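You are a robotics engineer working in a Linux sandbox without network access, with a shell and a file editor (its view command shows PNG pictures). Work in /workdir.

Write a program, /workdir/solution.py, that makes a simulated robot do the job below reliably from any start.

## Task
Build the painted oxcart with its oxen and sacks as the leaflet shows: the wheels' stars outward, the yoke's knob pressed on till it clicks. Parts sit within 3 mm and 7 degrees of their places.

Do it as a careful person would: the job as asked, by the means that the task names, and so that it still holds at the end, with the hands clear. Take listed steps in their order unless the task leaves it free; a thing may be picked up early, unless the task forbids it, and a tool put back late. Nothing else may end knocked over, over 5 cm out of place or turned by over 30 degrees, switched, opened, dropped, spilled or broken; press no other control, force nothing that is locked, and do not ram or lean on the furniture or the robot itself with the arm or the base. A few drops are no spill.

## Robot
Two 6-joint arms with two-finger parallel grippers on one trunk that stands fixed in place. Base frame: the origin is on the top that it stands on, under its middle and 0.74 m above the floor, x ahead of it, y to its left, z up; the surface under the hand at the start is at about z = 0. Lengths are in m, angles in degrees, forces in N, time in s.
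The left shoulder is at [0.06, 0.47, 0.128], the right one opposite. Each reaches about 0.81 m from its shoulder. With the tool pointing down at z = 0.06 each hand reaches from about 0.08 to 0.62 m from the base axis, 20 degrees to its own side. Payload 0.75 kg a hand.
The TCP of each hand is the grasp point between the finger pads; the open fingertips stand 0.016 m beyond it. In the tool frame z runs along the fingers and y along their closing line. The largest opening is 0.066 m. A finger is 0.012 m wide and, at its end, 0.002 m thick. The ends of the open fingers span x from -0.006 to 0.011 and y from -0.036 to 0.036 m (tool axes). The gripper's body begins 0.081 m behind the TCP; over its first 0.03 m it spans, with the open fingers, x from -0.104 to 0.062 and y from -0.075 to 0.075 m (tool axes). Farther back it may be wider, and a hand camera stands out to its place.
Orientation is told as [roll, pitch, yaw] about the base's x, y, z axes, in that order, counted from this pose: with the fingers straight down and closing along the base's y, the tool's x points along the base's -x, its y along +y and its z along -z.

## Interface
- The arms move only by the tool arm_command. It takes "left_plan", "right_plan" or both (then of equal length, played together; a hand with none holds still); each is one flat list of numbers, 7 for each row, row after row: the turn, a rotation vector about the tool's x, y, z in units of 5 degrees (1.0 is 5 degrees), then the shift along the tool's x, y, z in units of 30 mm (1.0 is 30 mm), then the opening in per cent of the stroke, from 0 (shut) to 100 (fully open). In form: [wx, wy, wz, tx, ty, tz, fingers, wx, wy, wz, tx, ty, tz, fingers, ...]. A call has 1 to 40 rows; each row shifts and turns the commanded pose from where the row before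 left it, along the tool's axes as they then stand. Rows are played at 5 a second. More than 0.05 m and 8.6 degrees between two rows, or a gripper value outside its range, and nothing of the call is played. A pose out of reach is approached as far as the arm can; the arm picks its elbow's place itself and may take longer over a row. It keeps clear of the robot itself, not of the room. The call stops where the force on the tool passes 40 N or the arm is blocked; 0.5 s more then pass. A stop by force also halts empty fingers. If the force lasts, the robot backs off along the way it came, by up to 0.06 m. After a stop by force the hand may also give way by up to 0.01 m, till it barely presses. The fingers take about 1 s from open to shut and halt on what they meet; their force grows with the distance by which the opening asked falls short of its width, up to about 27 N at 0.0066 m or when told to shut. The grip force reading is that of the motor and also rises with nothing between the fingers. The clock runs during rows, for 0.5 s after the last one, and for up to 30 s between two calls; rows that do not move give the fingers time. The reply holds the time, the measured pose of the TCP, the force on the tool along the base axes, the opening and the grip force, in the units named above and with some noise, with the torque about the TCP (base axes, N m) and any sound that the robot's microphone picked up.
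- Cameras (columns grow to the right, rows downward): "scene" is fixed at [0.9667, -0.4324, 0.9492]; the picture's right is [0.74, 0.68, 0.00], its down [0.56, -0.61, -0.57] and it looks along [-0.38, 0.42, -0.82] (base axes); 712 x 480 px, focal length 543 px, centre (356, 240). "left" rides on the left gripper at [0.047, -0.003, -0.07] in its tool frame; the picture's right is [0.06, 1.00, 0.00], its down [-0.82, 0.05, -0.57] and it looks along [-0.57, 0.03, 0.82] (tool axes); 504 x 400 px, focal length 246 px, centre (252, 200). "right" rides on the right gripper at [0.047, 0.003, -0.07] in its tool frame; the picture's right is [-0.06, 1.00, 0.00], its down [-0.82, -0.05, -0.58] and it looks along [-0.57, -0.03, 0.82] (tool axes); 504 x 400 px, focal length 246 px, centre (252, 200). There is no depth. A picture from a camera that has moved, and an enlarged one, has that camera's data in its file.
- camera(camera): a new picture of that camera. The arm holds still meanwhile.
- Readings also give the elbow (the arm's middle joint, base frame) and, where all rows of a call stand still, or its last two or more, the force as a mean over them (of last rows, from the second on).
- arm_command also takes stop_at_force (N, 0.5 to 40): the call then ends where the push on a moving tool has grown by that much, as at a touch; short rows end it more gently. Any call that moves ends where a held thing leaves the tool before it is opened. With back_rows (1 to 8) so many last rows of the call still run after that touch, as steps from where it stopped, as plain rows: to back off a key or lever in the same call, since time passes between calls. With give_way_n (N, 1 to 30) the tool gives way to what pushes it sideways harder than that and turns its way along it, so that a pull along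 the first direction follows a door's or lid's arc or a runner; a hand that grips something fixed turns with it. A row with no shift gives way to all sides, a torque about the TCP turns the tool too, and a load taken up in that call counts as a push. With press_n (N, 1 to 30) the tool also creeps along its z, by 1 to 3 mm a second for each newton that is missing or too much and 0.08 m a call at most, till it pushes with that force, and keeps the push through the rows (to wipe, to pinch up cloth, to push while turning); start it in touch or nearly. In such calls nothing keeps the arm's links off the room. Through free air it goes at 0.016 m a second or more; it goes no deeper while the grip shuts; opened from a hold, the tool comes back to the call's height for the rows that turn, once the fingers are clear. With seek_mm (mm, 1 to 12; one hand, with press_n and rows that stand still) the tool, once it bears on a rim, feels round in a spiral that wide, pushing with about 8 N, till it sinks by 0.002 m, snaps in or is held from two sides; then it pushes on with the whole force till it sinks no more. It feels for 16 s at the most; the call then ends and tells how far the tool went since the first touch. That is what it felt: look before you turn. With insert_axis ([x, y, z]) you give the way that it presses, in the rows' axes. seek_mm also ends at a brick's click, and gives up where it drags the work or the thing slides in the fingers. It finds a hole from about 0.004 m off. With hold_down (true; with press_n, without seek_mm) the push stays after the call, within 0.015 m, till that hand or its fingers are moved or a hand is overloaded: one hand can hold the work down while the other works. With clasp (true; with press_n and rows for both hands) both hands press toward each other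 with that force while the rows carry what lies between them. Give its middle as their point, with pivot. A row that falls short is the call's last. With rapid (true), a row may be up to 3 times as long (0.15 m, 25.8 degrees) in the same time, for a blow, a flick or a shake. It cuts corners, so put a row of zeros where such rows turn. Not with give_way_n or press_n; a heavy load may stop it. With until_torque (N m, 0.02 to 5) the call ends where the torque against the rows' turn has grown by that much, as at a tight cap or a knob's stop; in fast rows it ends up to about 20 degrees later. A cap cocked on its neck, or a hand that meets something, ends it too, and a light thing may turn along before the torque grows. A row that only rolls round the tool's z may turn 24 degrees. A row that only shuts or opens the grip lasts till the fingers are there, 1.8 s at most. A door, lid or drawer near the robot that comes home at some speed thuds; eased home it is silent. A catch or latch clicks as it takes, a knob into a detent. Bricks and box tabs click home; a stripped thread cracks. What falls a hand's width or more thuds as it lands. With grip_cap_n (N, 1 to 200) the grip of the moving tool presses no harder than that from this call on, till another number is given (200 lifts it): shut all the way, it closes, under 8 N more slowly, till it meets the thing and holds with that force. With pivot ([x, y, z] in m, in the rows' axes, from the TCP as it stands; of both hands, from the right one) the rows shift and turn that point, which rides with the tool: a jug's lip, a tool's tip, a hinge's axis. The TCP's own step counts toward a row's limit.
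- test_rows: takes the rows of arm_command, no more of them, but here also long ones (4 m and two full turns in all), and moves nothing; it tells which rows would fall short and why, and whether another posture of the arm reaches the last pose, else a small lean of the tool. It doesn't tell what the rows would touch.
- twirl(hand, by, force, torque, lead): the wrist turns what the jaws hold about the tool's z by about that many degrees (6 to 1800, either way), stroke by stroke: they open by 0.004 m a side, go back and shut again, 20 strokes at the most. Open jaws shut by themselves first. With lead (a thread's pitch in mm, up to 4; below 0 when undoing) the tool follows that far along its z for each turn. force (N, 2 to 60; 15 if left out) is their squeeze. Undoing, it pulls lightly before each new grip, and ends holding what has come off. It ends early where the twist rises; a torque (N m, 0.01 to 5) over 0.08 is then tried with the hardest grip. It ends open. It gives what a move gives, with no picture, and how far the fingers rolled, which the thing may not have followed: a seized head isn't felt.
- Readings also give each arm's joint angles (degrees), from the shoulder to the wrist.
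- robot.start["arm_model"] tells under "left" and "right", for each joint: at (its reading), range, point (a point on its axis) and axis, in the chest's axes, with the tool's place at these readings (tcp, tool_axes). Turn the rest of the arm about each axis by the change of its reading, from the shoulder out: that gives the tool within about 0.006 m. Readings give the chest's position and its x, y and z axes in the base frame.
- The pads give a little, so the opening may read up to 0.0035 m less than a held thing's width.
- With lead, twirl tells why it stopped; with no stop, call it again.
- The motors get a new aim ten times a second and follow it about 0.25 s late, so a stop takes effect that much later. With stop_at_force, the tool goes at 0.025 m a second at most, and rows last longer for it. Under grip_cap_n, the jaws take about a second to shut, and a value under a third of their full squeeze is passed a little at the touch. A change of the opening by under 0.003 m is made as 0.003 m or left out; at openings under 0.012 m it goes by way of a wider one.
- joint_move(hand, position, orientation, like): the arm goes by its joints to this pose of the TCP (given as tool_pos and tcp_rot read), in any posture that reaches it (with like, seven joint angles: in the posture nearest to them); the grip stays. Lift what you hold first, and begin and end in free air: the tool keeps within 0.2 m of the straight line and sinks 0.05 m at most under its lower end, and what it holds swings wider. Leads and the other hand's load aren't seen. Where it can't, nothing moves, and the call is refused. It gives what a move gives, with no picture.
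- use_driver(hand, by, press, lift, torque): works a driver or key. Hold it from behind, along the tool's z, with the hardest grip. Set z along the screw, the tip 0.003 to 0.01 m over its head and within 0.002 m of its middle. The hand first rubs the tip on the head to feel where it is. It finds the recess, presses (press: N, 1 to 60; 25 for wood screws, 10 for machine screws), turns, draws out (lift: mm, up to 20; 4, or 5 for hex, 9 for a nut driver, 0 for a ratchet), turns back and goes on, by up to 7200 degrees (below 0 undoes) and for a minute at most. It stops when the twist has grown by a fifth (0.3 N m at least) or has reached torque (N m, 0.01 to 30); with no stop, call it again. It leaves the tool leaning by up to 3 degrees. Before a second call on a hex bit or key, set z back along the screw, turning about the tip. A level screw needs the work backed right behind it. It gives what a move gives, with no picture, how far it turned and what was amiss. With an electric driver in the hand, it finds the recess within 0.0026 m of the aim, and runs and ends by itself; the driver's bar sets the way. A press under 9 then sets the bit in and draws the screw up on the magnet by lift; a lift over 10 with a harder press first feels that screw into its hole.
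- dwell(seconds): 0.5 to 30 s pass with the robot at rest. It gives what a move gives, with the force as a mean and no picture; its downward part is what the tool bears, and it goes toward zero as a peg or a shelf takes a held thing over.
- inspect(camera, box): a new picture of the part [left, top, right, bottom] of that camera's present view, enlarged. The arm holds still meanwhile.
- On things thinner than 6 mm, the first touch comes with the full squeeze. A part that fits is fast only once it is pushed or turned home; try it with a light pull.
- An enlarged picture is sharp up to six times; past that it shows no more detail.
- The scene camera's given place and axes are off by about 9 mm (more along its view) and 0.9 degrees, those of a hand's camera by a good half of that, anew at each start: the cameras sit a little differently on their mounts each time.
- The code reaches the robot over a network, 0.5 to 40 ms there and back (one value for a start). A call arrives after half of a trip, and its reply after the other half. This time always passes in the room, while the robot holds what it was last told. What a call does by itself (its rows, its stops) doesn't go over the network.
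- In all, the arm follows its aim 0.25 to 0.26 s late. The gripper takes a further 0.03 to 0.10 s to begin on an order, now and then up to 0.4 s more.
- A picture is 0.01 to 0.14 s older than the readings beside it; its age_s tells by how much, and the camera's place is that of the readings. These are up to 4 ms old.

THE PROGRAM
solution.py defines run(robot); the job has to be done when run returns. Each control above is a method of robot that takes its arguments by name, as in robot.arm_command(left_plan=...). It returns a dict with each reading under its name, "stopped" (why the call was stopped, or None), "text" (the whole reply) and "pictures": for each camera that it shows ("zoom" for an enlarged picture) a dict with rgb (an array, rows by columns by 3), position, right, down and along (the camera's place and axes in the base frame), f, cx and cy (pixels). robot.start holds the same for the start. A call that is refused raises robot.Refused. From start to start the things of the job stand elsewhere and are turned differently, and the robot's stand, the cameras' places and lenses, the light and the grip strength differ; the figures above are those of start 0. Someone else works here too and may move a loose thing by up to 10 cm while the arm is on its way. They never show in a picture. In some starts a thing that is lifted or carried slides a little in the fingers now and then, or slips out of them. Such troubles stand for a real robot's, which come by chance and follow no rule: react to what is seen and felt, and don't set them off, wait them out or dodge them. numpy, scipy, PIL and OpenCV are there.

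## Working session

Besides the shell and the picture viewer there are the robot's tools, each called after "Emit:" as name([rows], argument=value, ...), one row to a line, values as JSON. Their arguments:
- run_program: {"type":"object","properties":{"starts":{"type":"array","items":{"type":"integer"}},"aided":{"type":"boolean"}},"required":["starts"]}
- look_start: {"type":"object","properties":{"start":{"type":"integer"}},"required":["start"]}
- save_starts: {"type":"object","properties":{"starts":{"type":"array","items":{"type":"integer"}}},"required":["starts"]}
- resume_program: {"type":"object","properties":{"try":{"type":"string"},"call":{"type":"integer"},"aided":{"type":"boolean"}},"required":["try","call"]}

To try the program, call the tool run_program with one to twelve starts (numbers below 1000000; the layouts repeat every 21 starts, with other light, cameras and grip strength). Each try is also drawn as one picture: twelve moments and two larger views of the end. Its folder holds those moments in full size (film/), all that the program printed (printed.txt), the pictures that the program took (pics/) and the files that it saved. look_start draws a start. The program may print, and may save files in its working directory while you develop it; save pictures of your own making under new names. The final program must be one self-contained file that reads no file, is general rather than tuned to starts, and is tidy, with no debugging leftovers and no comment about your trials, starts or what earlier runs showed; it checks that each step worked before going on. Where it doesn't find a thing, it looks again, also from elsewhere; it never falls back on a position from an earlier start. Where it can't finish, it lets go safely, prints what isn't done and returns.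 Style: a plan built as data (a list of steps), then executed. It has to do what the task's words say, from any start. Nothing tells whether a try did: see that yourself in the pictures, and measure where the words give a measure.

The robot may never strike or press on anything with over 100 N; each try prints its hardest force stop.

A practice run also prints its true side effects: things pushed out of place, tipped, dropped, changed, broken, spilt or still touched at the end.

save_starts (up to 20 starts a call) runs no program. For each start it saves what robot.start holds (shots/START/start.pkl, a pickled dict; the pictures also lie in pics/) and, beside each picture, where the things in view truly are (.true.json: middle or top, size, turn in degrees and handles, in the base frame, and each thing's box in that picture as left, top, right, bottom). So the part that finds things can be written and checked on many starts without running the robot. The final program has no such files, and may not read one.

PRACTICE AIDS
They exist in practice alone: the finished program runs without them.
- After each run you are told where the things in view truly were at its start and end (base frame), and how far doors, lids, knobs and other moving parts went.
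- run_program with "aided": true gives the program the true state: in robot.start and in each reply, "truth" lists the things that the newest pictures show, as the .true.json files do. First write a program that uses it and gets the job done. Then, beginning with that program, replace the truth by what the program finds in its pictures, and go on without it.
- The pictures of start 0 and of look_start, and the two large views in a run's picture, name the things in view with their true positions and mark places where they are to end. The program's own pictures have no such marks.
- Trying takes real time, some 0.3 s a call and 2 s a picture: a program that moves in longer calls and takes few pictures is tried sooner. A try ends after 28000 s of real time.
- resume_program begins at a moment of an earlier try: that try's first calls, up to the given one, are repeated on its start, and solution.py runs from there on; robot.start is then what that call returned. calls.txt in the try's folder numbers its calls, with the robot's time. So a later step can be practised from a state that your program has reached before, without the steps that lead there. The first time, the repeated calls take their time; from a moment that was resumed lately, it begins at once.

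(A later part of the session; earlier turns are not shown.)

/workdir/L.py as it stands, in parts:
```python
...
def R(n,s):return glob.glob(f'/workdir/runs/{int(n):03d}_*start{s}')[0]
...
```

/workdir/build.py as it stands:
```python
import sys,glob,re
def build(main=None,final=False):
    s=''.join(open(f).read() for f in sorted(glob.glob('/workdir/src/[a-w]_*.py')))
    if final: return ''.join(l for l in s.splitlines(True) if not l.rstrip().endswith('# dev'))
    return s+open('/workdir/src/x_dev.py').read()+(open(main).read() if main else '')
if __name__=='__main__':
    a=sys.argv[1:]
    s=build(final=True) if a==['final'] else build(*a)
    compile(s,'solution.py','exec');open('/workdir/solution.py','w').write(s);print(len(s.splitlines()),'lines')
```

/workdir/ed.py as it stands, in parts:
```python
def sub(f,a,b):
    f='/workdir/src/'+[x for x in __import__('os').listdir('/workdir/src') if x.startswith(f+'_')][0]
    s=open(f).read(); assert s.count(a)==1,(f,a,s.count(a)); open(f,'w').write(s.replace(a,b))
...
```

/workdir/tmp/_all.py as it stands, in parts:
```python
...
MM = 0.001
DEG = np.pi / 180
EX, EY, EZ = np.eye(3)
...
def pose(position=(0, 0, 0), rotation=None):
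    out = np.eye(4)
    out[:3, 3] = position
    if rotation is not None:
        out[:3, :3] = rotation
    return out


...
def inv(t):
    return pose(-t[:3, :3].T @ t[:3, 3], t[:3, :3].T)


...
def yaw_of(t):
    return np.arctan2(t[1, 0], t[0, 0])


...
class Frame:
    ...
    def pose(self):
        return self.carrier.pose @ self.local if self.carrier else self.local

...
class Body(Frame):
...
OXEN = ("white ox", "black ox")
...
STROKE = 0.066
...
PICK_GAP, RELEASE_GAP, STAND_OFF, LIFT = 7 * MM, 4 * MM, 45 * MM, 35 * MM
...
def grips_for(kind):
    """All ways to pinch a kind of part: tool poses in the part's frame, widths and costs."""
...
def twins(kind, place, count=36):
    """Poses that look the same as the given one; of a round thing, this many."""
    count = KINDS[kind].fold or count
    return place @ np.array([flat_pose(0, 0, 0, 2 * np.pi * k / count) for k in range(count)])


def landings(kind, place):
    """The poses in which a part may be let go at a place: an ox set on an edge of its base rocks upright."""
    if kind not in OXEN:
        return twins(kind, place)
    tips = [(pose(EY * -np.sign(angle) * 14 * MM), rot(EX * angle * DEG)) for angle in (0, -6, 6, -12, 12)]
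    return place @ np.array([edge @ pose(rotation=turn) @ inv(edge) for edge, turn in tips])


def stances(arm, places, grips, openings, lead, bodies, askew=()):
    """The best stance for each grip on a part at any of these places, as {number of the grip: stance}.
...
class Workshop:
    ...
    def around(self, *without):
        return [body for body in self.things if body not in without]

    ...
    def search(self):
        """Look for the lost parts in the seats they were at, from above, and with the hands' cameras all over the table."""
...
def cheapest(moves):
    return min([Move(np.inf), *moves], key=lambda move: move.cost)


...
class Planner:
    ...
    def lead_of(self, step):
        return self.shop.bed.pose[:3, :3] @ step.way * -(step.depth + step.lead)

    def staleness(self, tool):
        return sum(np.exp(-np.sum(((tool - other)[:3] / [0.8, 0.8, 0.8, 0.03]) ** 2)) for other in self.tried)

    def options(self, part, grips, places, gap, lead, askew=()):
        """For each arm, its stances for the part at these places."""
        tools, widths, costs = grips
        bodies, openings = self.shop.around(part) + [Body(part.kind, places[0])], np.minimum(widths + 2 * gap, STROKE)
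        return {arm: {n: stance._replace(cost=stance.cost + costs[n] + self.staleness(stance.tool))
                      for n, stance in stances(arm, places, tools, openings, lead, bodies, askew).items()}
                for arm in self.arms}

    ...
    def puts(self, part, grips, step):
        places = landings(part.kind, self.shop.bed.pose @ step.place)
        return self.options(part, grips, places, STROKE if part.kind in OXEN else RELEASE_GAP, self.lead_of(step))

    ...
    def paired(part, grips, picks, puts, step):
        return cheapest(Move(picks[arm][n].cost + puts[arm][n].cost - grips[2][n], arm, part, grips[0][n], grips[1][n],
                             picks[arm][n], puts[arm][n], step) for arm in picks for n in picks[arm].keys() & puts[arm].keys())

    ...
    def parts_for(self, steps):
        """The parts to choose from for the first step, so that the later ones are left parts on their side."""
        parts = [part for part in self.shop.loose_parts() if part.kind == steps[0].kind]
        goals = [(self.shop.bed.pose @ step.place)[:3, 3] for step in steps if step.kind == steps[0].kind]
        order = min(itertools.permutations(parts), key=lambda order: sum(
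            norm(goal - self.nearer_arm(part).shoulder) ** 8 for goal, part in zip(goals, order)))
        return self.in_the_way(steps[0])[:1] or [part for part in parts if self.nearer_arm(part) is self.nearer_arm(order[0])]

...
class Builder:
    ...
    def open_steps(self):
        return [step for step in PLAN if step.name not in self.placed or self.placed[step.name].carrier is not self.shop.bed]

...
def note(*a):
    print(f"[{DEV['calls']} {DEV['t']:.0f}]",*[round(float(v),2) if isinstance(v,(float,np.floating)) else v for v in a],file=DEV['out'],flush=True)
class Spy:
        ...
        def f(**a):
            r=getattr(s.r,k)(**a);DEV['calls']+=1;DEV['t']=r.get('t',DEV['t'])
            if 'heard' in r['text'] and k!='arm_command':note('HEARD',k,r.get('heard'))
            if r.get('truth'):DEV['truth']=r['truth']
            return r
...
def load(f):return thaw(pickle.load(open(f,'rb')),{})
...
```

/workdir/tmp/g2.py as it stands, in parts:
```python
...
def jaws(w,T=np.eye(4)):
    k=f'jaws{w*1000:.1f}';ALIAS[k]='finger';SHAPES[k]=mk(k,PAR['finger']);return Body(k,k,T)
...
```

```bash
cd /workdir && cat src/i_move.py tmp/q9.py
```

```text
# ---------------------------------------------------------------- choosing the next move

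# A move takes a part in one stance and gives it up in another: where a step says, or to the move of the other hand.
Move = namedtuple("Move", "cost arm part grip width pick put step receiver", defaults=(None,) * 8)
Push = namedtuple("Push", "cost arm body stance point by", defaults=(None,) * 5)
DETOUR, HANDOVER = 3.0, 6.0
FIRM_RESTS = {"linchpin": (1,), "stake": (1,), "side": (1,), "gate": (1,), "knob": (0, 1)}
# What can be slid with the shut fingertips: the middle and the radius of its footing, and the points (mm)
# to push it at, each with the way to push and the way that the fingers should point.
Slide = namedtuple("Slide", "middle radius touches")
SLIDES = {
    "leaflet": Slide(-0.05 * EX, 0.2, [*(((-14, y, 28), -EX, -EZ) for y in range(-180, 181, 45)),
                                       *(((x, s * 212, -30 - 1.7 * x), -s * EY, -EX) for x in (-40, -65, -90) for s in BOTH)]),
    "bed": Slide(-0.015 * EX, 0.128, [*(((x, s * 88, 10), -s * EY, -EZ) for x in (-142, -75, -15, 60, 140) for s in BOTH),
                                      *(((AXLE_X + e * 6, s * 72, AXLE_Z - 11), -e * EX, -EZ) for e in BOTH for s in BOTH),
                                      *(((-6, s * 30, 78), -EX, -EZ) for s in BOTH), ((POLE_PIN_X - 5, 0, 94), EX, -EZ)])}


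def cheapest(moves):
    return min([Move(np.inf), *moves], key=lambda move: move.cost)


def slid(body, point, by):
    """Where a body ends when a fingertip carries this point of it along."""
    slide, place = SLIDES[body.kind], body.pose
    for _ in range(5):
        middle, lever = carry(place, slide.middle), place[:3, :3] @ (point - slide.middle) * [1, 1, 0]
        turn = np.cross(lever, by / 5) / (slide.radius ** 2 + lever @ lever)
        place = pose(middle + by / 5 - np.cross(turn, lever), rot(turn)) @ pose(-middle) @ place
    return place


def few_best(found, count):
    return sorted(found, key=lambda number: found[number].cost)[:count]


def well_apart(a, b):
    """Whether two hands could work at these tool poses without meeting."""
    gaps = norm(carry_all(a, PINCH - np.outer((0, 0.09, 0.2), EZ)) - carry_all(b, PINCH - np.outer((0, 0.09, 0.2), EZ)))
    return (gaps > (0.018, 0.115, 0.22)).all(-1)


class Planner:
    """Works out which arm takes which part by which grip, and how to change grip where no one grip will do."""

    def __init__(self, shop):
        self.shop, self.arms = shop, list(shop.arms.values())
        # Tool poses that the present step has been tried from; others come to be preferred.
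        self.tried = []

    def lead_of(self, step):
        return self.shop.bed.pose[:3, :3] @ step.way * -(step.depth + step.lead)

    def staleness(self, tool):
        return sum(np.exp(-np.sum(((tool - other)[:3] / [0.8, 0.8, 0.8, 0.03]) ** 2)) for other in self.tried)

    def options(self, part, grips, places, gap, lead, askew=()):
        """For each arm, its stances for the part at these places."""
        tools, widths, costs = grips
        bodies, openings = self.shop.around(part) + [Body(part.kind, places[0])], np.minimum(widths + 2 * gap, STROKE)
        return {arm: {n: stance._replace(cost=stance.cost + costs[n] + self.staleness(stance.tool))
                      for n, stance in stances(arm, places, tools, openings, lead, bodies, askew).items()}
                for arm in self.arms}

    def picks(self, part, place):
        gap, askew = PICK_GAP, [(turn, 0) for turn in (-10, 10, -20, 20) if part.kind in OXEN]
        if part.kind == "wheel" and place[2, 2] < -0.7:
            gap, askew = 1.5 * PICK_GAP, [(0, s * lean) for s in BOTH for lean in (15, 22, 30)]
        if part.kind in OXEN and place[2, 2] > 0.9:
            return self.options(part, grips_for(part.kind), landings(part.kind, place), 2 * PICK_GAP, LIFT * EZ, askew)
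        return self.options(part, grips_for(part.kind), twins(part.kind, place), gap, LIFT * EZ, askew)

    def puts(self, part, grips, step):
        places = landings(part.kind, self.shop.bed.pose @ step.place)
        return self.options(part, grips, places, STROKE if part.kind in OXEN else RELEASE_GAP, self.lead_of(step))

    def beginnings(self, part):
        """The grips that a part can be taken by, with their stances; of a held part, the one that it is in."""
        for arm in self.arms:
            if arm.held is part:
                grips = inv(part.local)[None], np.array([arm.width + MM]), np.zeros(1)
                return grips, {arm: {0: Stance(0, None, 0, None)}}
        return grips_for(part.kind), self.picks(part, part.pose)

    @staticmethod
    def paired(part, grips, picks, puts, step):
        return cheapest(Move(picks[arm][n].cost + puts[arm][n].cost - grips[2][n], arm, part, grips[0][n], grips[1][n],
                             picks[arm][n], puts[arm][n], step) for arm in picks for n in picks[arm].keys() & puts[arm].keys())

    def free_places(self, part, keep_clear):
        """Poses in which the part would rest firmly, well away from everything else."""
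        spots = np.array(list(itertools.product(np.arange(0.3, 0.6, 0.03), np.arange(-0.45, 0.5, 0.025), [0.03])))
        others, places = self.shop.around(part) + keep_clear, []
        for rest, turn in rest_rotations(part.kind, 20):
            if rest not in FIRM_RESTS.get(part.kind, (0,)):
                continue
            bottom = (part.shape.points @ turn[2]).min()
            foot = np.unique((part.shape.skin(6 * MM) @ turn.T / 0.01 * [1, 1, 0]).round(), axis=0)
            foot = np.unique((foot[:, None] + box(-1, 1, -1, 1, 0, 0)).reshape(-1, 3), axis=0) * 0.01 + spots[:, None]
            levels = floor_height(foot, self.shop.floors)
            foot[..., 2] = levels + 3 * MM
            room = clearance(np.array([foot + EZ * z for z in (0, 0.02, 0.045, 0.07)]), others, 2 * MM).min((0, 2))
            places += [pose((*spot[:2], level.max() - bottom), turn)
                       for spot, level, free in zip(spots, levels, room) if free > MM and np.ptp(level) < MM]
        return np.array(places).reshape(-1, 4, 4)

    def by_way_of_table(self, part, grips, picks, puts=None):
        """The move to a free place from which the part can be taken on to one of the puts, or just out of the way."""
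        bed = self.shop.bed.pose
        places = self.free_places(part, [] if puts else [Body("work space", bed)])
        turns, drop = twins(part.kind, pose(), 12), (2.5 if part.carrier else 1) * MM * (part.shape.radius < 0.04)

        def least(tools, options):
            return np.min([np.full(len(places), np.inf)] + [
                strain(arm, places[:, None] @ (turns @ tools[n])).min(1) + found[n].cost
                for arm, found in options.items() for n in few_best(found, 30)], 0)

        bounds, best = least(grips[0], picks) + (least(grips_for(part.kind)[0], puts) if puts else 0), Move(np.inf)
        for k in np.argsort(bounds)[:150:3]:
            if bounds[k] + 1 >= best.cost:
                break
            stop = Step("a free place", part.kind, inv(bed) @ shifted(places[k], EZ * drop), -EZ, 0, 25 * MM)
            move = self.paired(part, grips, picks, self.puts(part, grips, stop), stop)
            if move.arm and puts:
                onward = self.paired(part, grips_for(part.kind), self.picks(part, places[k]), puts, None)
                move = move._replace(cost=move.cost + onward.cost)
            best = cheapest([best, move])
        return best._replace(cost=best.cost + DETOUR)

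    def by_way_of_other_hand(self, part, grips, picks, puts):
        """The move that passes the part to the other hand, which sets it in or passes it back in a better grip."""
        (tools, widths, costs), turns = grips_for(part.kind), twins(part.kind, pose(), 8)
        attitudes = Rotation.random(600, random_state=len(self.tried)).as_matrix()
        meetings = np.array([pose((0.44, 0, 0.28), attitude) for attitude in attitudes])
        aloft, moves = pose(EZ), []
        for giver in [arm for arm in picks if picks[arm]]:
            taker, onward = self.shop.other(giver), np.full(len(tools), np.inf)
            for n in few_best(puts[giver], 20):
                beside = well_apart(turns[:, None] @ tools[n], tools).any(0) & (widths == widths[n])
                onward[beside] = np.minimum(onward, puts[giver][n].cost + costs + HANDOVER + 2)[beside]
            for n, stance in puts[taker].items():
                onward[n] = min(onward[n], stance.cost)
            numbers = np.repeat(np.flatnonzero(np.isfinite(onward)), len(turns))
            seconds = np.tile(turns, (len(numbers) // len(turns), 1, 1)) @ tools[numbers]
            openings = np.minimum(widths[numbers] + 2 * PICK_GAP, STROKE)
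            for n in few_best(picks[giver], 12)[::2]:
                grip, width = grips[0][n], grips[1][n]
                opening = min(width + 2 * RELEASE_GAP, STROKE)
                hand = [Body(kind, aloft @ grip @ pose(EY * side * opening / 2)) for kind, side in GRIPPER]
                rows = np.flatnonzero(well_apart(grip, seconds))
                rows = rows[np.argsort(onward[numbers[rows]], kind="stable")[:1200]]
                room = np.min([room_for(aloft @ seconds[rows] @ pose(-EZ * back), openings[rows], hand, 3)
                               for back in (0, 0.025, 0.07)], 0)
                rows, room = rows[room > 3 * MM][:300], room[room > 3 * MM][:300]
                if not len(rows):
                    continue
                totals = (strain(giver, meetings @ grip)[:, None] + strain(taker, meetings[:, None] @ seconds[rows])
                          + onward[numbers[rows]] + (np.maximum(10 * MM - room, 0) / (4 * MM)) ** 2)
                for m in np.argsort(totals.min(1))[:30]:
                    k = rows[totals[m].argmin()]
                    both = meetings[m] @ np.array([grip, seconds[k]])
                    if room_for(both, STROKE, self.shop.around(part), 4, 0.04).min() > 0.025:
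                        give, take = (Stance(0, tool, wide, -1.7 * tool[:3, 2]) for tool, wide in zip(both, (opening, openings[k])))
                        moves.append(Move(picks[giver][n].cost + totals[m].min() + HANDOVER, giver, part, grip, width,
                                          picks[giver][n], give, None, Move(0, taker, part, seconds[k], widths[numbers[k]], take)))
                        break
        return cheapest(moves)

    def in_the_way(self, step):
        """The part that is in a hand, or else those that lie where the step's part has to pass."""
        goal, lead = self.shop.bed.pose @ step.place, self.lead_of(step)
        sweep = [Body(step.kind, shifted(goal, lead * share + EZ)) for share in np.linspace(0, 1, 6)]
        return [arm.held for arm in self.arms if arm.held] or [
            part for part in self.shop.loose_parts()
            if clearance(carry(part.pose, part.shape.skin(5 * MM)) + EZ, sweep, 6 * MM).min() < 5 * MM]

    def nearer_arm(self, part):
        return min(self.arms, key=lambda arm: norm(arm.shoulder - part.middle))

    def parts_for(self, steps):
        """The parts to choose from for the first step, so that the later ones are left parts on their side."""
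        parts = [part for part in self.shop.loose_parts() if part.kind == steps[0].kind]
        goals = [(self.shop.bed.pose @ step.place)[:3, 3] for step in steps if step.kind == steps[0].kind]
        order = min(itertools.permutations(parts), key=lambda order: sum(
            norm(goal - self.nearer_arm(part).shoulder) ** 8 for goal, part in zip(goals, order)))
        return self.in_the_way(steps[0])[:1] or [part for part in parts if self.nearer_arm(part) is self.nearer_arm(order[0])]

    def set_aside(self, part):
        grips, picks = self.beginnings(part)
        move = self.by_way_of_table(part, grips, picks)
        if move.arm:
            return move
        places = self.free_places(part, [Body("work space", self.shop.bed.pose)])
        puts = self.options(part, grips_for(part.kind), places[::1 + len(places) // 30], RELEASE_GAP, LIFT * EZ)
        return self.by_way_of_other_hand(part, grips, picks, puts)

    def next_move(self, step, parts):
        if parts[0].kind != step.kind:
            return self.set_aside(parts[0])
        choices = [(part, *self.beginnings(part)) for part in parts]
        best = cheapest(self.paired(part, grips, picks, self.puts(part, grips, step), step) for part, grips, picks in choices)
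        for detour, price in ((self.by_way_of_table, DETOUR), (self.by_way_of_other_hand, HANDOVER)):
            for part, grips, picks in choices:
                if best.cost > price + 3:
                    best = cheapest([best, detour(part, grips, picks, self.puts(part, grips_for(part.kind), step))])
        return self.set_aside(parts[0]) if parts[0].carrier and not best.arm else best

    def awkwardness(self, step, part):
        """What the easiest way to set the part in would cost."""
        return max(2, min([30] + [stance.cost + HANDOVER * (arm is not self.nearer_arm(part))
                                  for arm, found in self.puts(part, grips_for(part.kind), step).items() for stance in found.values()]))

    def next_press(self, part):
        """The move that lays a flat of the fingers on top of the part, as level as the arm allows."""
        above = carry(part.pose, EZ * (part.shape.points[:, 2].max() + 3 * MM))
        ways = list(itertools.product(FLATS, (0, -5, 5, -10, 10), range(0, 360, 5)))
        tools = np.array([pose(above, rot(EZ * heading * DEG) @ rot(EY * slope * DEG) @ DOWN) @ inv(flat)
                          for (flat, _), slope, heading in ways])
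        openings = np.array([opening for (_, opening), _, _ in ways])
        return cheapest(Move(stance.cost + (ways[n][1] / 7) ** 2 + self.staleness(stance.tool), arm, part, ways[n][0][0], pick=stance)
                        for arm in self.arms
                        for n, stance in stances(arm, pose()[None], tools, openings, LIFT * EZ, self.shop.around(part)).items())

    def next_push(self, body, trouble):
        """The push that lessens trouble() the most, if one is worth it."""
        things, now, best = self.shop.things, body.pose, Push(trouble() - 1)
        standing_by = [other for other in things if body not in other.chain()]
        hull = np.vstack([carry(inv(now) @ other.pose, other.shape.skin(0.012)) for other in self.shop.around(*standing_by)])
        hull[:, 2] = np.maximum(hull[:, 2], 8 * MM)

        def room(place):
            return np.array([other.shape.clearance(carry(inv(other.pose) @ place, hull), 0.012).min() for other in standing_by])

        least = room(now) - 2 * MM
        for point, way, pointing in SLIDES[body.kind].touches:
            point, way = np.array(point) * MM, now[:3, :3] @ way
            tools = inv(now) @ pointing_at(carry(now, point) - way * 0.013, TIP, (0, 90, 180, 270))
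            tools = tools[tools[:, :3, 2] @ pointing > 0.25]
            found = {arm: list(stances(arm, now[None], tools, np.zeros(len(tools)), way * 0.02, things).values()) for arm in self.arms}
            for distance in (0.012, 0.025, 0.033, 0.04, 0.05, 0.06, 0.075, 0.09):
                after = slid(body, point, way * distance)
                if (room(after) < least).any() or gap_between(now, after)[1] > 14 * DEG:
                    break
                body.pose = after
                cost = trouble() + 15 * distance
                for arm in [arm for arm in found if found[arm] and cost < best.cost]:
                    ends = np.array([shifted(stance.tool, way * distance) for stance in found[arm]])
                    costs = cost + 0.2 * (strain(arm, ends) + [stance.cost for stance in found[arm]])
                    costs[(room_for(ends, 0, things, 2) < MM) | ~links_clear(arm, ends, things)] = np.inf
                    best = cheapest([best, Push(costs.min(), arm, body, found[arm][costs.argmin()], point, way * distance)])
                body.pose = now
        return best if best.arm else None
from L import *
import re
G=note.__globals__
def land(A):
    def f(kind,place):
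        tips=[(pose(EY*-np.sign(a)*14*MM),rot(EX*a*DEG)) for a in A]
        return place@np.array([e@pose(rotation=t)@inv(e) for e,t in tips])
    return f
for s in sys.argv[1:]:
  run=R(17,s);L=open(run+'/out.txt').read()
  for name in OXEN:
    c=re.search(r'\[(\d+) \d+\] STEP GET '+name,L)[1]
    shop,b=load(f'{run}/at{c}.pkl');P=b.planner;st=b.open_steps()[0];p=P.parts_for(b.open_steps())[0];g=grips_for(p.kind)
    picks=P.picks(p,p.pose);out=f"{s} {name[0]} bed {shop.bed.pose[0,3]:.2f},{shop.bed.pose[1,3]:.2f},{yaw_of(shop.bed.pose)/DEG:.0f}:"
    for A in ((0,),(0,-5,5),(0,-9,9),(0,-12,12)):
        o=P.options(p,g,land(A)(p.kind,shop.bed.pose@st.place),6*MM,P.lead_of(st))
        out+=f" |{A[-1]}: "+' '.join(f"{a.hand[0]}{len(f)}/{min(x.cost for x in f.values()):.1f}" for a,f in o.items() if f)+f" pair {P.paired(p,g,picks,o,st).cost:.1f}"
    o=P.puts(p,g,st);out+=" |old "+' '.join(f"{a.hand[0]}{len(f)}/{min(x.cost for x in f.values()):.1f}" for a,f in o.items() if f)+f" pair {P.paired(p,g,picks,o,st).cost:.1f}"
    print(out,flush=True)
```

```bash
cd /workdir && cat src/j_work.py src/k_run.py
```

```text
# ---------------------------------------------------------------- carrying out a move

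IN_HAND = spread(3, 3, 3, 2, 2, 2)


def offset_from(shop, step, part):
    """How far the part still has to go along the step's way, how far it is beside that, and its angle."""
    goal, way = shop.bed.pose @ step.place, shop.bed.pose[:3, :3] @ step.way
    left = (goal[:3, 3] - part.pose[:3, 3]) @ way
    return left, norm(part.pose[:3, 3] + way * left - goal[:3, 3]), mismatch(part.kind, goal, part.pose)[1]


def on_its_way(shop, step, part):
    """Whether the part is lined up with a deep seat, or already in it."""
    left, aside, angle = offset_from(shop, step, part)
    return step.depth > 8 * MM and left < step.depth + step.lead + 5 * MM and aside < 5 * MM and angle < 15 * DEG


def perched(shop, step, part):
    """Whether the part stands on its seat, if not yet home."""
    left, aside, angle = offset_from(shop, step, part)
    return abs(left) < 6 * MM and aside < 3.5 * MM and angle < 25 * DEG


class Handling:
    """One arm at work on one part."""

    def __init__(self, shop, move):
        self.shop, self.move, self.arm, self.part, self.step = shop, move, move.arm, move.part, move.step

    def watch(self, doubt):
        """Measure the part together with the tool and the bed."""
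        if self.shop.look(self.arm, self.part, doubt).credit(self.part) < 0.3:
            if self.part is not self.arm.held or not self.arm.holds_something():
                self.shop.lose(self.part)
                raise Trouble(f"the {self.part.kind} isn't where it should be")

    def withdraw(self, by):
        start = self.arm.tool.pose
        for share in (0.2, 0.5, 1):
            self.arm.glide(shifted(start, by * share), 5 * MM)

    def close_on(self):
        """Bring the open jaws round the part, correcting by looks on the way, and shut them."""
        arm, part, pick = self.arm, self.part, self.move.pick
        grip = self.move.grip if part.carrier else inv(part.pose) @ pick.tool
        arm.opening = pick.opening
        self.shop.travel(arm, shifted(part.pose @ grip, pick.way_out * STAND_OFF))
        for share in (0.7, 0.4, 0.15, 0):
            if share in (0.7, 0.15):
                self.watch(FREE)
                distance, angle = gap_between(part.pose @ grip, pick.tool)
                if distance > 0.015 or angle > 15 * DEG:
                    raise Trouble(f"the {part.kind} lies otherwise than it seemed")
            arm.glide(shifted(part.pose @ grip, pick.way_out * STAND_OFF * share), 6 * MM)
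            arm.way_out = pick.way_out * STAND_OFF * (1 - share)
        arm.settle(part.pose @ grip)
        miss = carry(inv(arm.tool.pose) @ part.pose @ grip, PINCH) - PINCH
        arm.grip(0)
        note("grasp miss", miss / MM, "width", arm.width / MM, self.move.width / MM)  # dev
        if not arm.holds_something() or abs(arm.width - self.move.width - 2 * MM) > 10 * MM:
            arm.grip(pick.opening)
            raise Trouble(f"the jaws didn't get hold of the {part.kind}")
        arm.held, part.carrier, part.local = part, arm.tool, shifted(inv(self.move.grip), miss * [1, 0, 1])

    def take(self):
        arm, part = self.arm, self.part
        self.close_on()
        if not (self.step and on_its_way(self.shop, self.step, part)):
            skin, heights = carry(part.pose, part.shape.skin(4 * MM)), LIFT + np.arange(4) * 0.015
            room = clearance(skin + np.multiply.outer(heights, EZ)[:, None], self.shop.around(part), 5 * MM).min(1)
            self.withdraw(EZ * heights[room.argmax()])
        arm.way_out = None
        self.watch(FREE)
        note("in hand", twist_between(inv(self.move.grip), part.local) / TWIST_UNITS)  # dev

    def hand_over(self):
        arm, put = self.arm, self.move.put
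        self.shop.travel(arm, put.tool)
        arm.settle(put.tool, 3 * MM)
        taking = Handling(self.shop, self.move.receiver)
        taking.close_on()
        arm.held = taking.arm.way_out = None
        arm.grip(put.opening)
        self.withdraw(put.way_out * STAND_OFF)
        self.shop.park(arm)
        taking.watch(FREE)


class Fitting(Handling):
    """Sets a held part in its place."""

    def __init__(self, shop, move):
        super().__init__(shop, move)
        self.goal = Frame(inv(shop.bed.pose) @ move.put.tool @ inv(move.grip), shop.bed)

    @property
    def way(self):
        return self.shop.bed.pose[:3, :3] @ self.step.way

    def aim(self, back, aside=0.0):
        """The tool pose that holds the part this far before its place."""
        tool = shifted(self.goal.pose, aside - self.way * back) @ inv(self.part.local)
        if self.arm.joints(tool)[1] > LONGEST_SPAN + 4 * MM:
            raise Trouble(f"the {self.part.kind} can't be set in from this grip")
        return tool

    def to_go(self):
        return (self.goal.pose[:3, 3] - self.part.pose[:3, 3]) @ self.way

    def off_line(self):
        return self.part.pose[:3, 3] + self.way * self.to_go() - self.goal.pose[:3, 3]

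    def tilt(self):
        return twist_between(self.goal.pose, self.part.pose)[:3]

    def feed(self, until, snag, aside):
        """Go in by steps till the part is that near or goes no further; line it up well before where it may snag."""
        stalls, pauses = 0, 3
        for _ in range(40):
            left = self.to_go()
            if left < until + 0.5 * MM or stalls >= (3 if left > 2.5 * MM else 2):
                return
            stride = np.clip(min(abs(left - snag), left) / 2, 2 * MM, 12 * MM if left > snag else 8 * MM)
            pause = pauses > 0 and MM < left - snag < 5 * MM and norm(self.off_line() - aside) > 0.8 * MM
            back = left - 0.4 * MM if pause else max(left - stride, until - 0.3 * MM) - 1.5 * MM * stalls
            self.arm.glide(self.aim(back, aside * (left > snag - 3 * MM)), 3 * MM, 0.5 * (back > self.step.depth))
            self.arm.way_out = self.way * min(self.to_go() - self.step.depth - self.step.lead, 0)
            stalls, pauses = stalls + 1 if left - self.to_go() < 0.5 * MM and not pause else 0, pauses - pause
            note("  feed", self.to_go() / MM, self.off_line() / MM, self.tilt() / DEG)  # dev

    def insert(self):
        """Feed the part in; where it catches, draw it back and try again a little to one side."""
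        arm, part, depth = self.arm, self.part, self.step.depth
        across, (aside, drift), snag = np.linalg.svd(self.way[None])[2][1:], np.zeros((2, 3)), depth
        self.feed(depth + 7 * MM, snag, aside)
        self.watch(IN_HAND)
        for attempt in range(1, 13):
            for until in [depth - 7 * MM] * int(self.to_go() > depth - 5 * MM > 0.025) + [0]:
                self.feed(until, snag, aside)
                self.watch(IN_HAND)
                dip = np.cross(self.way, self.tilt())
                skew = norm(dip) * part.shape.radius * (depth > 0.03)
                beside = part.kind in SNUG and depth > 0 and norm(self.off_line()) > 5 * MM
                caught = beside or self.to_go() + skew > max(depth - 3.5 * MM, 3 * MM)
                if caught:
                    break
            note("try", attempt, self.to_go() / MM, self.off_line() / MM, self.tilt() / DEG, "in hand", twist_between(inv(self.move.grip), self.part.local) / TWIST_UNITS)  # dev
            if not caught and self.is_home(attempt):
                return
            aside = 0.3 * MM * (attempt - 1) ** 0.5 * np.array([np.cos(2.4 * attempt), np.sin(2.4 * attempt)]) @ across
            if caught and part.kind in ("side", "gate") and norm(dip) > 1.5 * DEG:
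                drift = drift + 1.1 * MM * unit(dip)
            aside, snag = aside + drift * caught, depth if caught or depth < 8 * MM else self.to_go()
            back = snag + 6 * MM + skew * caught
            arm.glide(shifted(arm.tool.pose, self.way * (self.to_go() - back)), 3 * MM, 0)
            arm.glide(self.aim(back, aside), 3 * MM, 0.4 * (back > depth))
        raise Trouble(f"the {part.kind} doesn't go in")

    def is_home(self, attempt):
        """Whether the part may be let go; one that is well in an upright seat drops the last bit by itself."""
        if not self.step.depth:
            return self.step.name == "a free place" or norm(self.off_line()) < (0.8 + 0.2 * attempt) * MM
        if self.part.kind in OXEN:
            return norm(self.off_line()) < (1.4 + 0.2 * attempt) * MM
        if self.part.kind == "wheel":
            return self.to_go() < (0.7 + 0.2 * attempt) * MM
        return self.to_go() < (2 + attempt) * MM

    def set_in(self):
        arm, part, step, put = self.arm, self.part, self.step, self.move.put
        if not on_its_way(self.shop, step, part) or norm(self.tilt()) > 20 * DEG:
            self.shop.travel(arm, self.aim(step.depth + step.lead))
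            self.watch(IN_HAND)
            arm.settle(self.aim(step.depth + step.lead), 2 * MM, 2)
        self.insert()
        arm.relax()
        part.ride_on(None)
        if part.kind in OXEN + SNUG and step.depth:
            part.pose = nearest_twin(part.kind, self.shop.bed.pose @ step.place, part.pose)
        arm.held, arm.way_out = None, put.way_out * STAND_OFF
        arm.grip(put.opening)
        self.withdraw(arm.way_out)
        arm.way_out = None
        self.watch(IN_HAND)
        note("left at", twist_between(nearest_twin(part.kind, step.place, self.goal.local), inv(self.shop.bed.pose) @ part.pose) / TWIST_UNITS)  # dev


class Pressing(Handling):
    """Presses a part home with a flat of the fingers."""

    def flat(self):
        return (self.arm.tool.pose @ self.move.grip)[:3, 3]

    def off_top(self):
        return self.flat() - carry(self.part.pose, EZ * self.part.shape.points[:, 2].max())

    def aim(self, height):
        """The tool pose that has the flat this high over the part."""
        tool = self.move.pick.tool
        return shifted(tool, self.flat() - self.off_top() + EZ * height - (tool @ self.move.grip)[:3, 3])

    def touch(self):
        arm = self.arm
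        arm.opening = self.move.pick.opening
        self.shop.travel(arm, self.aim(LIFT))
        arm.way_out = LIFT * EZ
        for height in np.array([20, 12, 6, 3, 1]) * MM:
            if height in (20 * MM, 6 * MM):
                self.watch(IN_HAND / 25)
            arm.glide(self.aim(min(height, self.off_top()[2] - 0.3 * MM)), 3 * MM, 0.5 * (height > 2 * MM))
            note("  touch", self.off_top() / MM)  # dev

    def press(self):
        """Bear down harder and harder till it clicks. A part that is pushed askew jams, so steer against any drift."""
        arm = self.arm
        self.touch()
        start = self.flat()
        for stroke in range(36):
            if arm.clicked or norm(self.off_top()) > 12 * MM:
                break
            start = self.flat() if arm.force[2] < 9 else start
            rocking = max(stroke - 18, 0) * 0.12 * MM * rot(EZ * 0.8 * stroke)[0]
            steering = (start + rocking - self.flat()) * [1, 1, 0] * 40 * np.clip(arm.force[2] - 8, 0, 25)
            arm.bear(steering - EZ * np.clip(33 - arm.force[2], -3, 3), self.flat())
            note("  press", self.off_top() / MM, arm.force)  # dev
        note("! pressed", stroke, arm.clicked, self.off_top() / MM, arm.force)  # dev
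        arm.relax()
        self.withdraw(arm.way_out)
        arm.way_out = None


# ---------------------------------------------------------------- working through the plan

class Builder:
    TRIES = 30

    def __init__(self, robot):
        self.shop = Workshop(robot)
        self.planner, self.arms = Planner(self.shop), list(self.shop.arms.values())
        self.placed, self.pushes, self.troubled = {}, Counter(), False

    def open_steps(self):
        return [step for step in PLAN if step.name not in self.placed or self.placed[step.name].carrier is not self.shop.bed]

    def sits(self, step, part):
        left, aside, angle = offset_from(self.shop, step, part)
        if part.kind == "knob":
            return perched(self.shop, step, part) and any(arm.clicked for arm in self.arms)
        return abs(left) < 2.6 * MM and aside < (3 if part.kind in SNUG else 2.3) * MM and angle < 6.5 * DEG

    def tick_off(self, step):
        """Count the step as done if a part of its kind sits in its place."""
        for part in self.shop.loose_parts():
            if part.kind == step.kind and self.sits(step, part):
                part.ride_on(self.shop.bed)
                part.local = step.place if part.kind in SNUG else part.local
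                self.placed = {name: other for name, other in self.placed.items() if other is not part}
                self.placed[step.name], self.planner.tried = part, []
                return True
        return False

    def slide(self, body, trouble):
        """Slide the body with the shut fingertips if that lessens the trouble, following it in the pictures."""
        push = self.planner.next_push(body, trouble) if self.pushes[body, len(self.placed)] < 5 else None
        if push is None:
            return False
        self.pushes[body, len(self.placed)] += 1
        shop, arm, stance, way, limit = self.shop, push.arm, push.stance, unit(push.by), trouble() + 2
        note("! push", body.kind, arm.hand, push.point / MM, push.by / MM, push.cost, stance.tool[:3, 2], stance.tool[:3, 1])  # dev
        arm.opening, touch = 0.0, Frame(inv(body.pose) @ stance.tool, body)
        shop.travel(arm, shifted(stance.tool, stance.way_out * STAND_OFF))
        shop.look(arm)
        start, goal, asked = touch.pose, carry(body.pose, push.point) + push.by, 0.0
        for share in (0.5, 0.2, 0):
            arm.glide(shifted(start, stance.way_out * STAND_OFF * share))
        arm.way_out, left = stance.way_out * STAND_OFF - way * 0.015, norm(push.by)
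        while left > 2 * MM and asked < norm(push.by) - left + 0.05 and trouble() < limit:
            asked += min(0.01, left / 2 + MM)
            arm.glide(shifted(start, way * asked), 4 * MM, 0)
            if not shop.track(body, shop.overview(body)):
                raise Trouble(f"the {body.kind} can't be followed")
            left = (goal - carry(body.pose, push.point)) @ way
            note("  push", asked / MM, (arm.tool.pose[:3, 3] - start[:3, 3]) / MM, left / MM, twist_between(body.home, body.pose)[2:5] / TWIST_UNITS[2:5])  # dev
        self.back_out(arm)
        return True

    def leaflet_shift(self):
        """How far the leaflet's foot and middle are from where they stood."""
        leaflet, spots = self.shop.leaflet, [0 * EX, -0.125 * EX]
        return carry(leaflet.pose, spots) - carry(leaflet.home, spots)

    def make_room(self):
        """Ease the leaflet back and out from under the arms, and draw the bed within easy reach."""
        bed, leaflet = self.shop.bed, self.shop.leaflet

        def leaflet_in_the_way():
            too_far = max(-self.leaflet_shift()[:, 0].min() - 0.028, 0)
            return 2000 * too_far + 90 * leaflet.pose[0, 3] + 70 * max(abs(leaflet.middle[1]) - 0.03, 0) + 100 * leaflet.pose[1, 0] ** 2

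        def bed_out_of_reach():
            return 120 * max(bed.pose[0, 3] - 0.4, 0) + 400 * bed.pose[1, 3] ** 2 + 40 * bed.pose[1, 0] ** 2

        return self.slide(leaflet, leaflet_in_the_way) or self.slide(bed, bed_out_of_reach)

    def put_leaflet_back(self):
        return norm(self.leaflet_shift()).max() > 0.042 and self.slide(
            self.shop.leaflet, lambda: 500 * norm(self.leaflet_shift()).max())

    def back_out(self, arm):
        by, arm.way_out = arm.way_out, None
        if by is not None:
            arm.relax()
            arm.glide(shifted(arm.tool.pose, by), 5 * MM, 0)

    def recover(self):
        """Get the hands out of the work, and look for what has fallen from them."""
        for arm in self.arms:
            if arm.held and not arm.holds_something():
                self.shop.lose(arm.held)
            self.back_out(arm)
        if self.shop.lost:
            self.shop.search()
        self.shop.review()

    def carry_out(self, move, step=None):
        """Take the move's part, or give it up if it is in the hand."""
        if move.arm is None:
            raise Trouble("there is no way to move the part")
        note("STEP", "PUT" if move.arm.held else "GET", step and step.name, "HAND" if move.receiver else "" if move.step is step else "STOP " + move.part.kind, move.arm.hand[0].upper(), move.cost, "z", move.put.tool[:3, 2], "x", move.put.tool[:3, 0])  # dev
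        self.planner.tried.append((move.put if move.arm.held else move.pick).tool)
        for arm in self.arms:
            arm.clicked = False
        if not move.arm.held:
            Handling(self.shop, move).take()
        elif move.receiver:
            Handling(self.shop, move).hand_over()
        else:
            fitting = Fitting(self.shop, move)
            fitting.set_in()
            if move.step is step and not self.sits(step, move.part) and self.shop.view(move.arm, move.part.middle, 0.16):
                fitting.watch(IN_HAND)
        return True

    def press_home(self, knob):
        planner = self.planner
        if planner.next_press(knob).cost > 4 and self.slide(self.shop.bed, lambda: min(planner.next_press(knob).cost, 30)):
            return True
        move = planner.next_press(knob)
        if move.arm is None:
            raise Trouble("the knob is out of reach")
        note("STEP PRESS knob", move.arm.hand, move.cost, move.arm.joints(move.pick.tool)[1] * 1000, "z", move.pick.tool[:3, 2])  # dev
        planner.tried.append(move.pick.tool)
        Pressing(self.shop, move).press()
        return True

    def advance(self, step):
        """Do the next thing that the step needs; returns whether there was one."""
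        shop, planner, carrying = self.shop, self.planner, any(arm.held for arm in self.arms)
        if not carrying and self.open_steps()[:1] == [step]:
            shop.review()
            self.tick_off(step)
        if self.open_steps()[:1] != [step]:
            return False
        parts = planner.parts_for(self.open_steps())
        if not parts:
            raise Trouble(f"no {step.kind} is to be seen")
        dump(f"at{DEV['calls']}", shop, self)  # dev
        if not carrying and parts[0].kind == step.kind:
            if step.kind == "knob" and perched(shop, step, parts[0]):
                return self.press_home(parts[0])
            if not self.placed and self.make_room():
                return True
            if planner.awkwardness(step, parts[0]) > 4 and self.slide(shop.bed, lambda: planner.awkwardness(step, parts[0])):
                return True
        return self.carry_out(planner.next_move(step, parts), step)

    def empty_hands(self):
        return any(self.carry_out(self.planner.set_aside(arm.held)) for arm in self.arms if arm.held)

    def stand_back(self):
        self.shop.park(*self.arms)
        self.shop.review()

    def keep_at(self, name, action, *arguments):
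        """Repeat an action till it has nothing more to do, recovering from troubles; returns whether it got there."""
        for _ in range(self.TRIES):
            try:
                if self.troubled:
                    self.recover()
                self.troubled = False
                if not action(*arguments):
                    return True
            except (Trouble, self.shop.robot.Refused) as trouble:
                note("TROUBLE", trouble)  # dev
                if DEV["tr"]: self.troubled = True; DEV["troubles"] = DEV.get("troubles", 0) + 1; assert DEV["troubles"] < 12; continue  # dev
                print(f"{name}: {trouble}")
                self.troubled = True
        return False

    def build(self):
        """Work through the plan; a step whose part has left its place is taken up again."""
        for _ in range(2 * len(PLAN)):
            if not self.open_steps():
                self.keep_at("last check", self.stand_back)
            steps = self.open_steps()
            if not steps or not self.keep_at(steps[0].name, self.advance, steps[0]):
                return


def run(robot):
    builder = Builder(robot)
    if builder.keep_at("looking round", builder.shop.prepare):
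        builder.build()
        builder.keep_at("letting go", builder.empty_hands)
        if not builder.keep_at("leaflet", builder.put_leaflet_back):
            print("Not done: the leaflet isn't back in its place.")
        builder.keep_at("standing back", builder.stand_back)
    undone = [step.name for step in builder.open_steps()]
    print(f"Not done: {', '.join(undone)}." if undone else "The oxcart is built.")
```

```bash
cd /workdir && cat ed.py && python3 - <<'E'
from ed import *
sub('i','''    def options(self, part, grips, places, gap, lead, askew=()):
        """For each arm, its stances for the part at these places."""
        tools, widths, costs = grips
        bodies, openings = self.shop.around(part) + [Body(part.kind, places[0])], np.minimum(widths + 2 * gap, STROKE)
        return {arm: {n: stance._replace(cost=stance.cost + costs[n] + self.staleness(stance.tool))
                      for n, stance in stances(arm, places, tools, openings, lead, bodies, askew).items()}
                for arm in self.arms}
''','''    def options(self, part, grips, places, gaps, lead, askew=()):
        """For each arm, its stances for the part at these places, with one of these gaps between part and open jaws."""
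        tools, widths, costs = grips
        bodies, found = self.shop.around(part) + [Body(part.kind, places[0])], {arm: {} for arm in self.arms}
        for arm, gap in itertools.product(self.arms, gaps):
            for n, stance in stances(arm, places, tools, np.minimum(widths + 2 * gap, STROKE), lead, bodies, askew).items():
                stance = stance._replace(cost=stance.cost + costs[n] + self.staleness(stance.tool))
                found[arm][n] = cheapest([stance, found[arm].get(n, stance)])
        return found
''')
sub('i','''landings(part.kind, place), 2 * PICK_GAP, LIFT * EZ, askew)''','''landings(part.kind, place), [2 * PICK_GAP], LIFT * EZ, askew)''')
sub('i','''twins(part.kind, place), gap, LIFT * EZ, askew)''','''twins(part.kind, place), [gap], LIFT * EZ, askew)''')
sub('i','''        return self.options(part, grips, places, STROKE if part.kind in OXEN else RELEASE_GAP, self.lead_of(step))''',
'''        gaps = RELEASE_GAP * np.array((1, 2, 3.3) if part.kind in OXEN else (1,))
        return self.options(part, grips, places, gaps, self.lead_of(step))''')
sub('i','''len(places) // 30], RELEASE_GAP, LIFT''','''len(places) // 30], [RELEASE_GAP], LIFT''')
sub('g','(0, -6, 6, -12, 12)]','(0, -5, 5, -9, 9)]')
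E
cat > tmp/q9.py <<'E'
from L import *
import re
G=note.__globals__
for s in sys.argv[1:]:
  run=R(17,s);L=open(run+'/out.txt').read()
  for name in OXEN:
    c=re.search(r'\[(\d+) \d+\] STEP GET '+name,L)[1]
    shop,b=load(f'{run}/at{c}.pkl');P=b.planner;st=b.open_steps()[0];p=P.parts_for(b.open_steps())[0];g=grips_for(p.kind)
    picks=P.picks(p,p.pose);out=f"{s} {name[0]} bed {shop.bed.pose[0,3]:.2f},{shop.bed.pose[1,3]:.2f},{yaw_of(shop.bed.pose)/DEG:.0f}: picks "+' '.join(f"{a.hand[0]}{len(f)}/{min(x.cost for x in f.values()):.1f}" for a,f in picks.items() if f)
    o=P.puts(p,g,st);m=P.paired(p,g,picks,o,st);out+=" |puts "+' '.join(f"{a.hand[0]}{len(f)}/{min(x.cost for x in f.values()):.1f}" for a,f in o.items() if f)+f" pair {m.cost:.1f}"
    if m.arm:
        land=inv(shop.bed.pose)@m.put.tool@inv(m.grip); out+=f" tip {np.degrees(np.arcsin(land[1,2])):.0f} open {m.put.opening/MM:.0f}"
    print(out,flush=True)
E
time ./py tmp/q9.py 0 3 4 5 6 7 10 12 18
```

```text
def sub(f,a,b):
    f='/workdir/src/'+[x for x in __import__('os').listdir('/workdir/src') if x.startswith(f+'_')][0]
    s=open(f).read(); assert s.count(a)==1,(f,a,s.count(a)); open(f,'w').write(s.replace(a,b))
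def cut(f,a,b,new):
    """replace from the start of a up to the start of b (None: end)"""
    f='/workdir/src/'+[x for x in __import__('os').listdir('/workdir/src') if x.startswith(f+'_')][0]
    s=open(f).read(); assert s.count(a)==1,(f,a,s.count(a)); i=s.index(a); j=s.index(b,i+len(a)) if b else len(s); open(f,'w').write(s[:i]+new+s[j:])
0 w bed 0.41,0.01,-1: picks r24/5.6 |puts r22/2.2 pair inf
0 b bed 0.41,0.01,-1: picks l146/0.0 |puts l63/1.6 pair 6.4 tip -9 open 66
3 w bed 0.45,-0.04,-5: picks r129/0.8 |puts r45/1.6 pair 8.3 tip -9 open 53
3 b bed 0.45,-0.04,-5: picks r190/0.0 |puts l32/3.6 pair inf
4 w bed 0.42,0.02,-4: picks r182/0.9 |puts r28/1.8 pair 3.1 tip -9 open 53
4 b bed 0.42,0.02,-4: picks l147/0.5 |puts l60/1.6 pair 7.9 tip 9 open 53
5 w bed 0.42,0.04,-172: picks r232/0.4 |puts l108/0.3 r7/5.0 pair 5.7 tip -5 open 43
5 b bed 0.42,0.02,-174: picks l142/0.3 |puts l43/1.7 r125/0.4 pair 8.0 tip -0 open 35
6 w bed 0.41,0.03,-5: picks r132/0.2 |puts r46/1.8 pair 2.2 tip -5 open 53
6 b bed 0.41,0.03,-5: picks l95/1.5 |puts l51/1.6 pair inf
7 w bed 0.43,0.01,5: picks r150/2.0 |puts r36/2.1 pair 5.7 tip -9 open 53
7 b bed 0.43,0.01,6: picks l88/0.3 |puts l42/1.6 pair inf
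10 w bed 0.46,-0.02,-3: picks r109/1.3 |puts r33/1.6 pair 12.6 tip -9 open 53
10 b bed 0.46,-0.02,-3: picks l100/2.3 |puts l28/3.5 pair inf
12 w bed 0.43,0.04,-2: picks r104/0.7 |puts r29/3.3 pair inf
12 b bed 0.43,0.04,-2: picks l127/0.2 |puts l58/1.6 pair 1.8 tip 5 open 53
18 w bed 0.44,0.01,6: picks r94/0.1 |puts r37/2.7 pair inf
18 b bed 0.44,0.01,6: picks l84/1.0 |puts l38/1.6 pair inf
real	0m6.731s
user	0m6.276s
sys	0m0.444s
```

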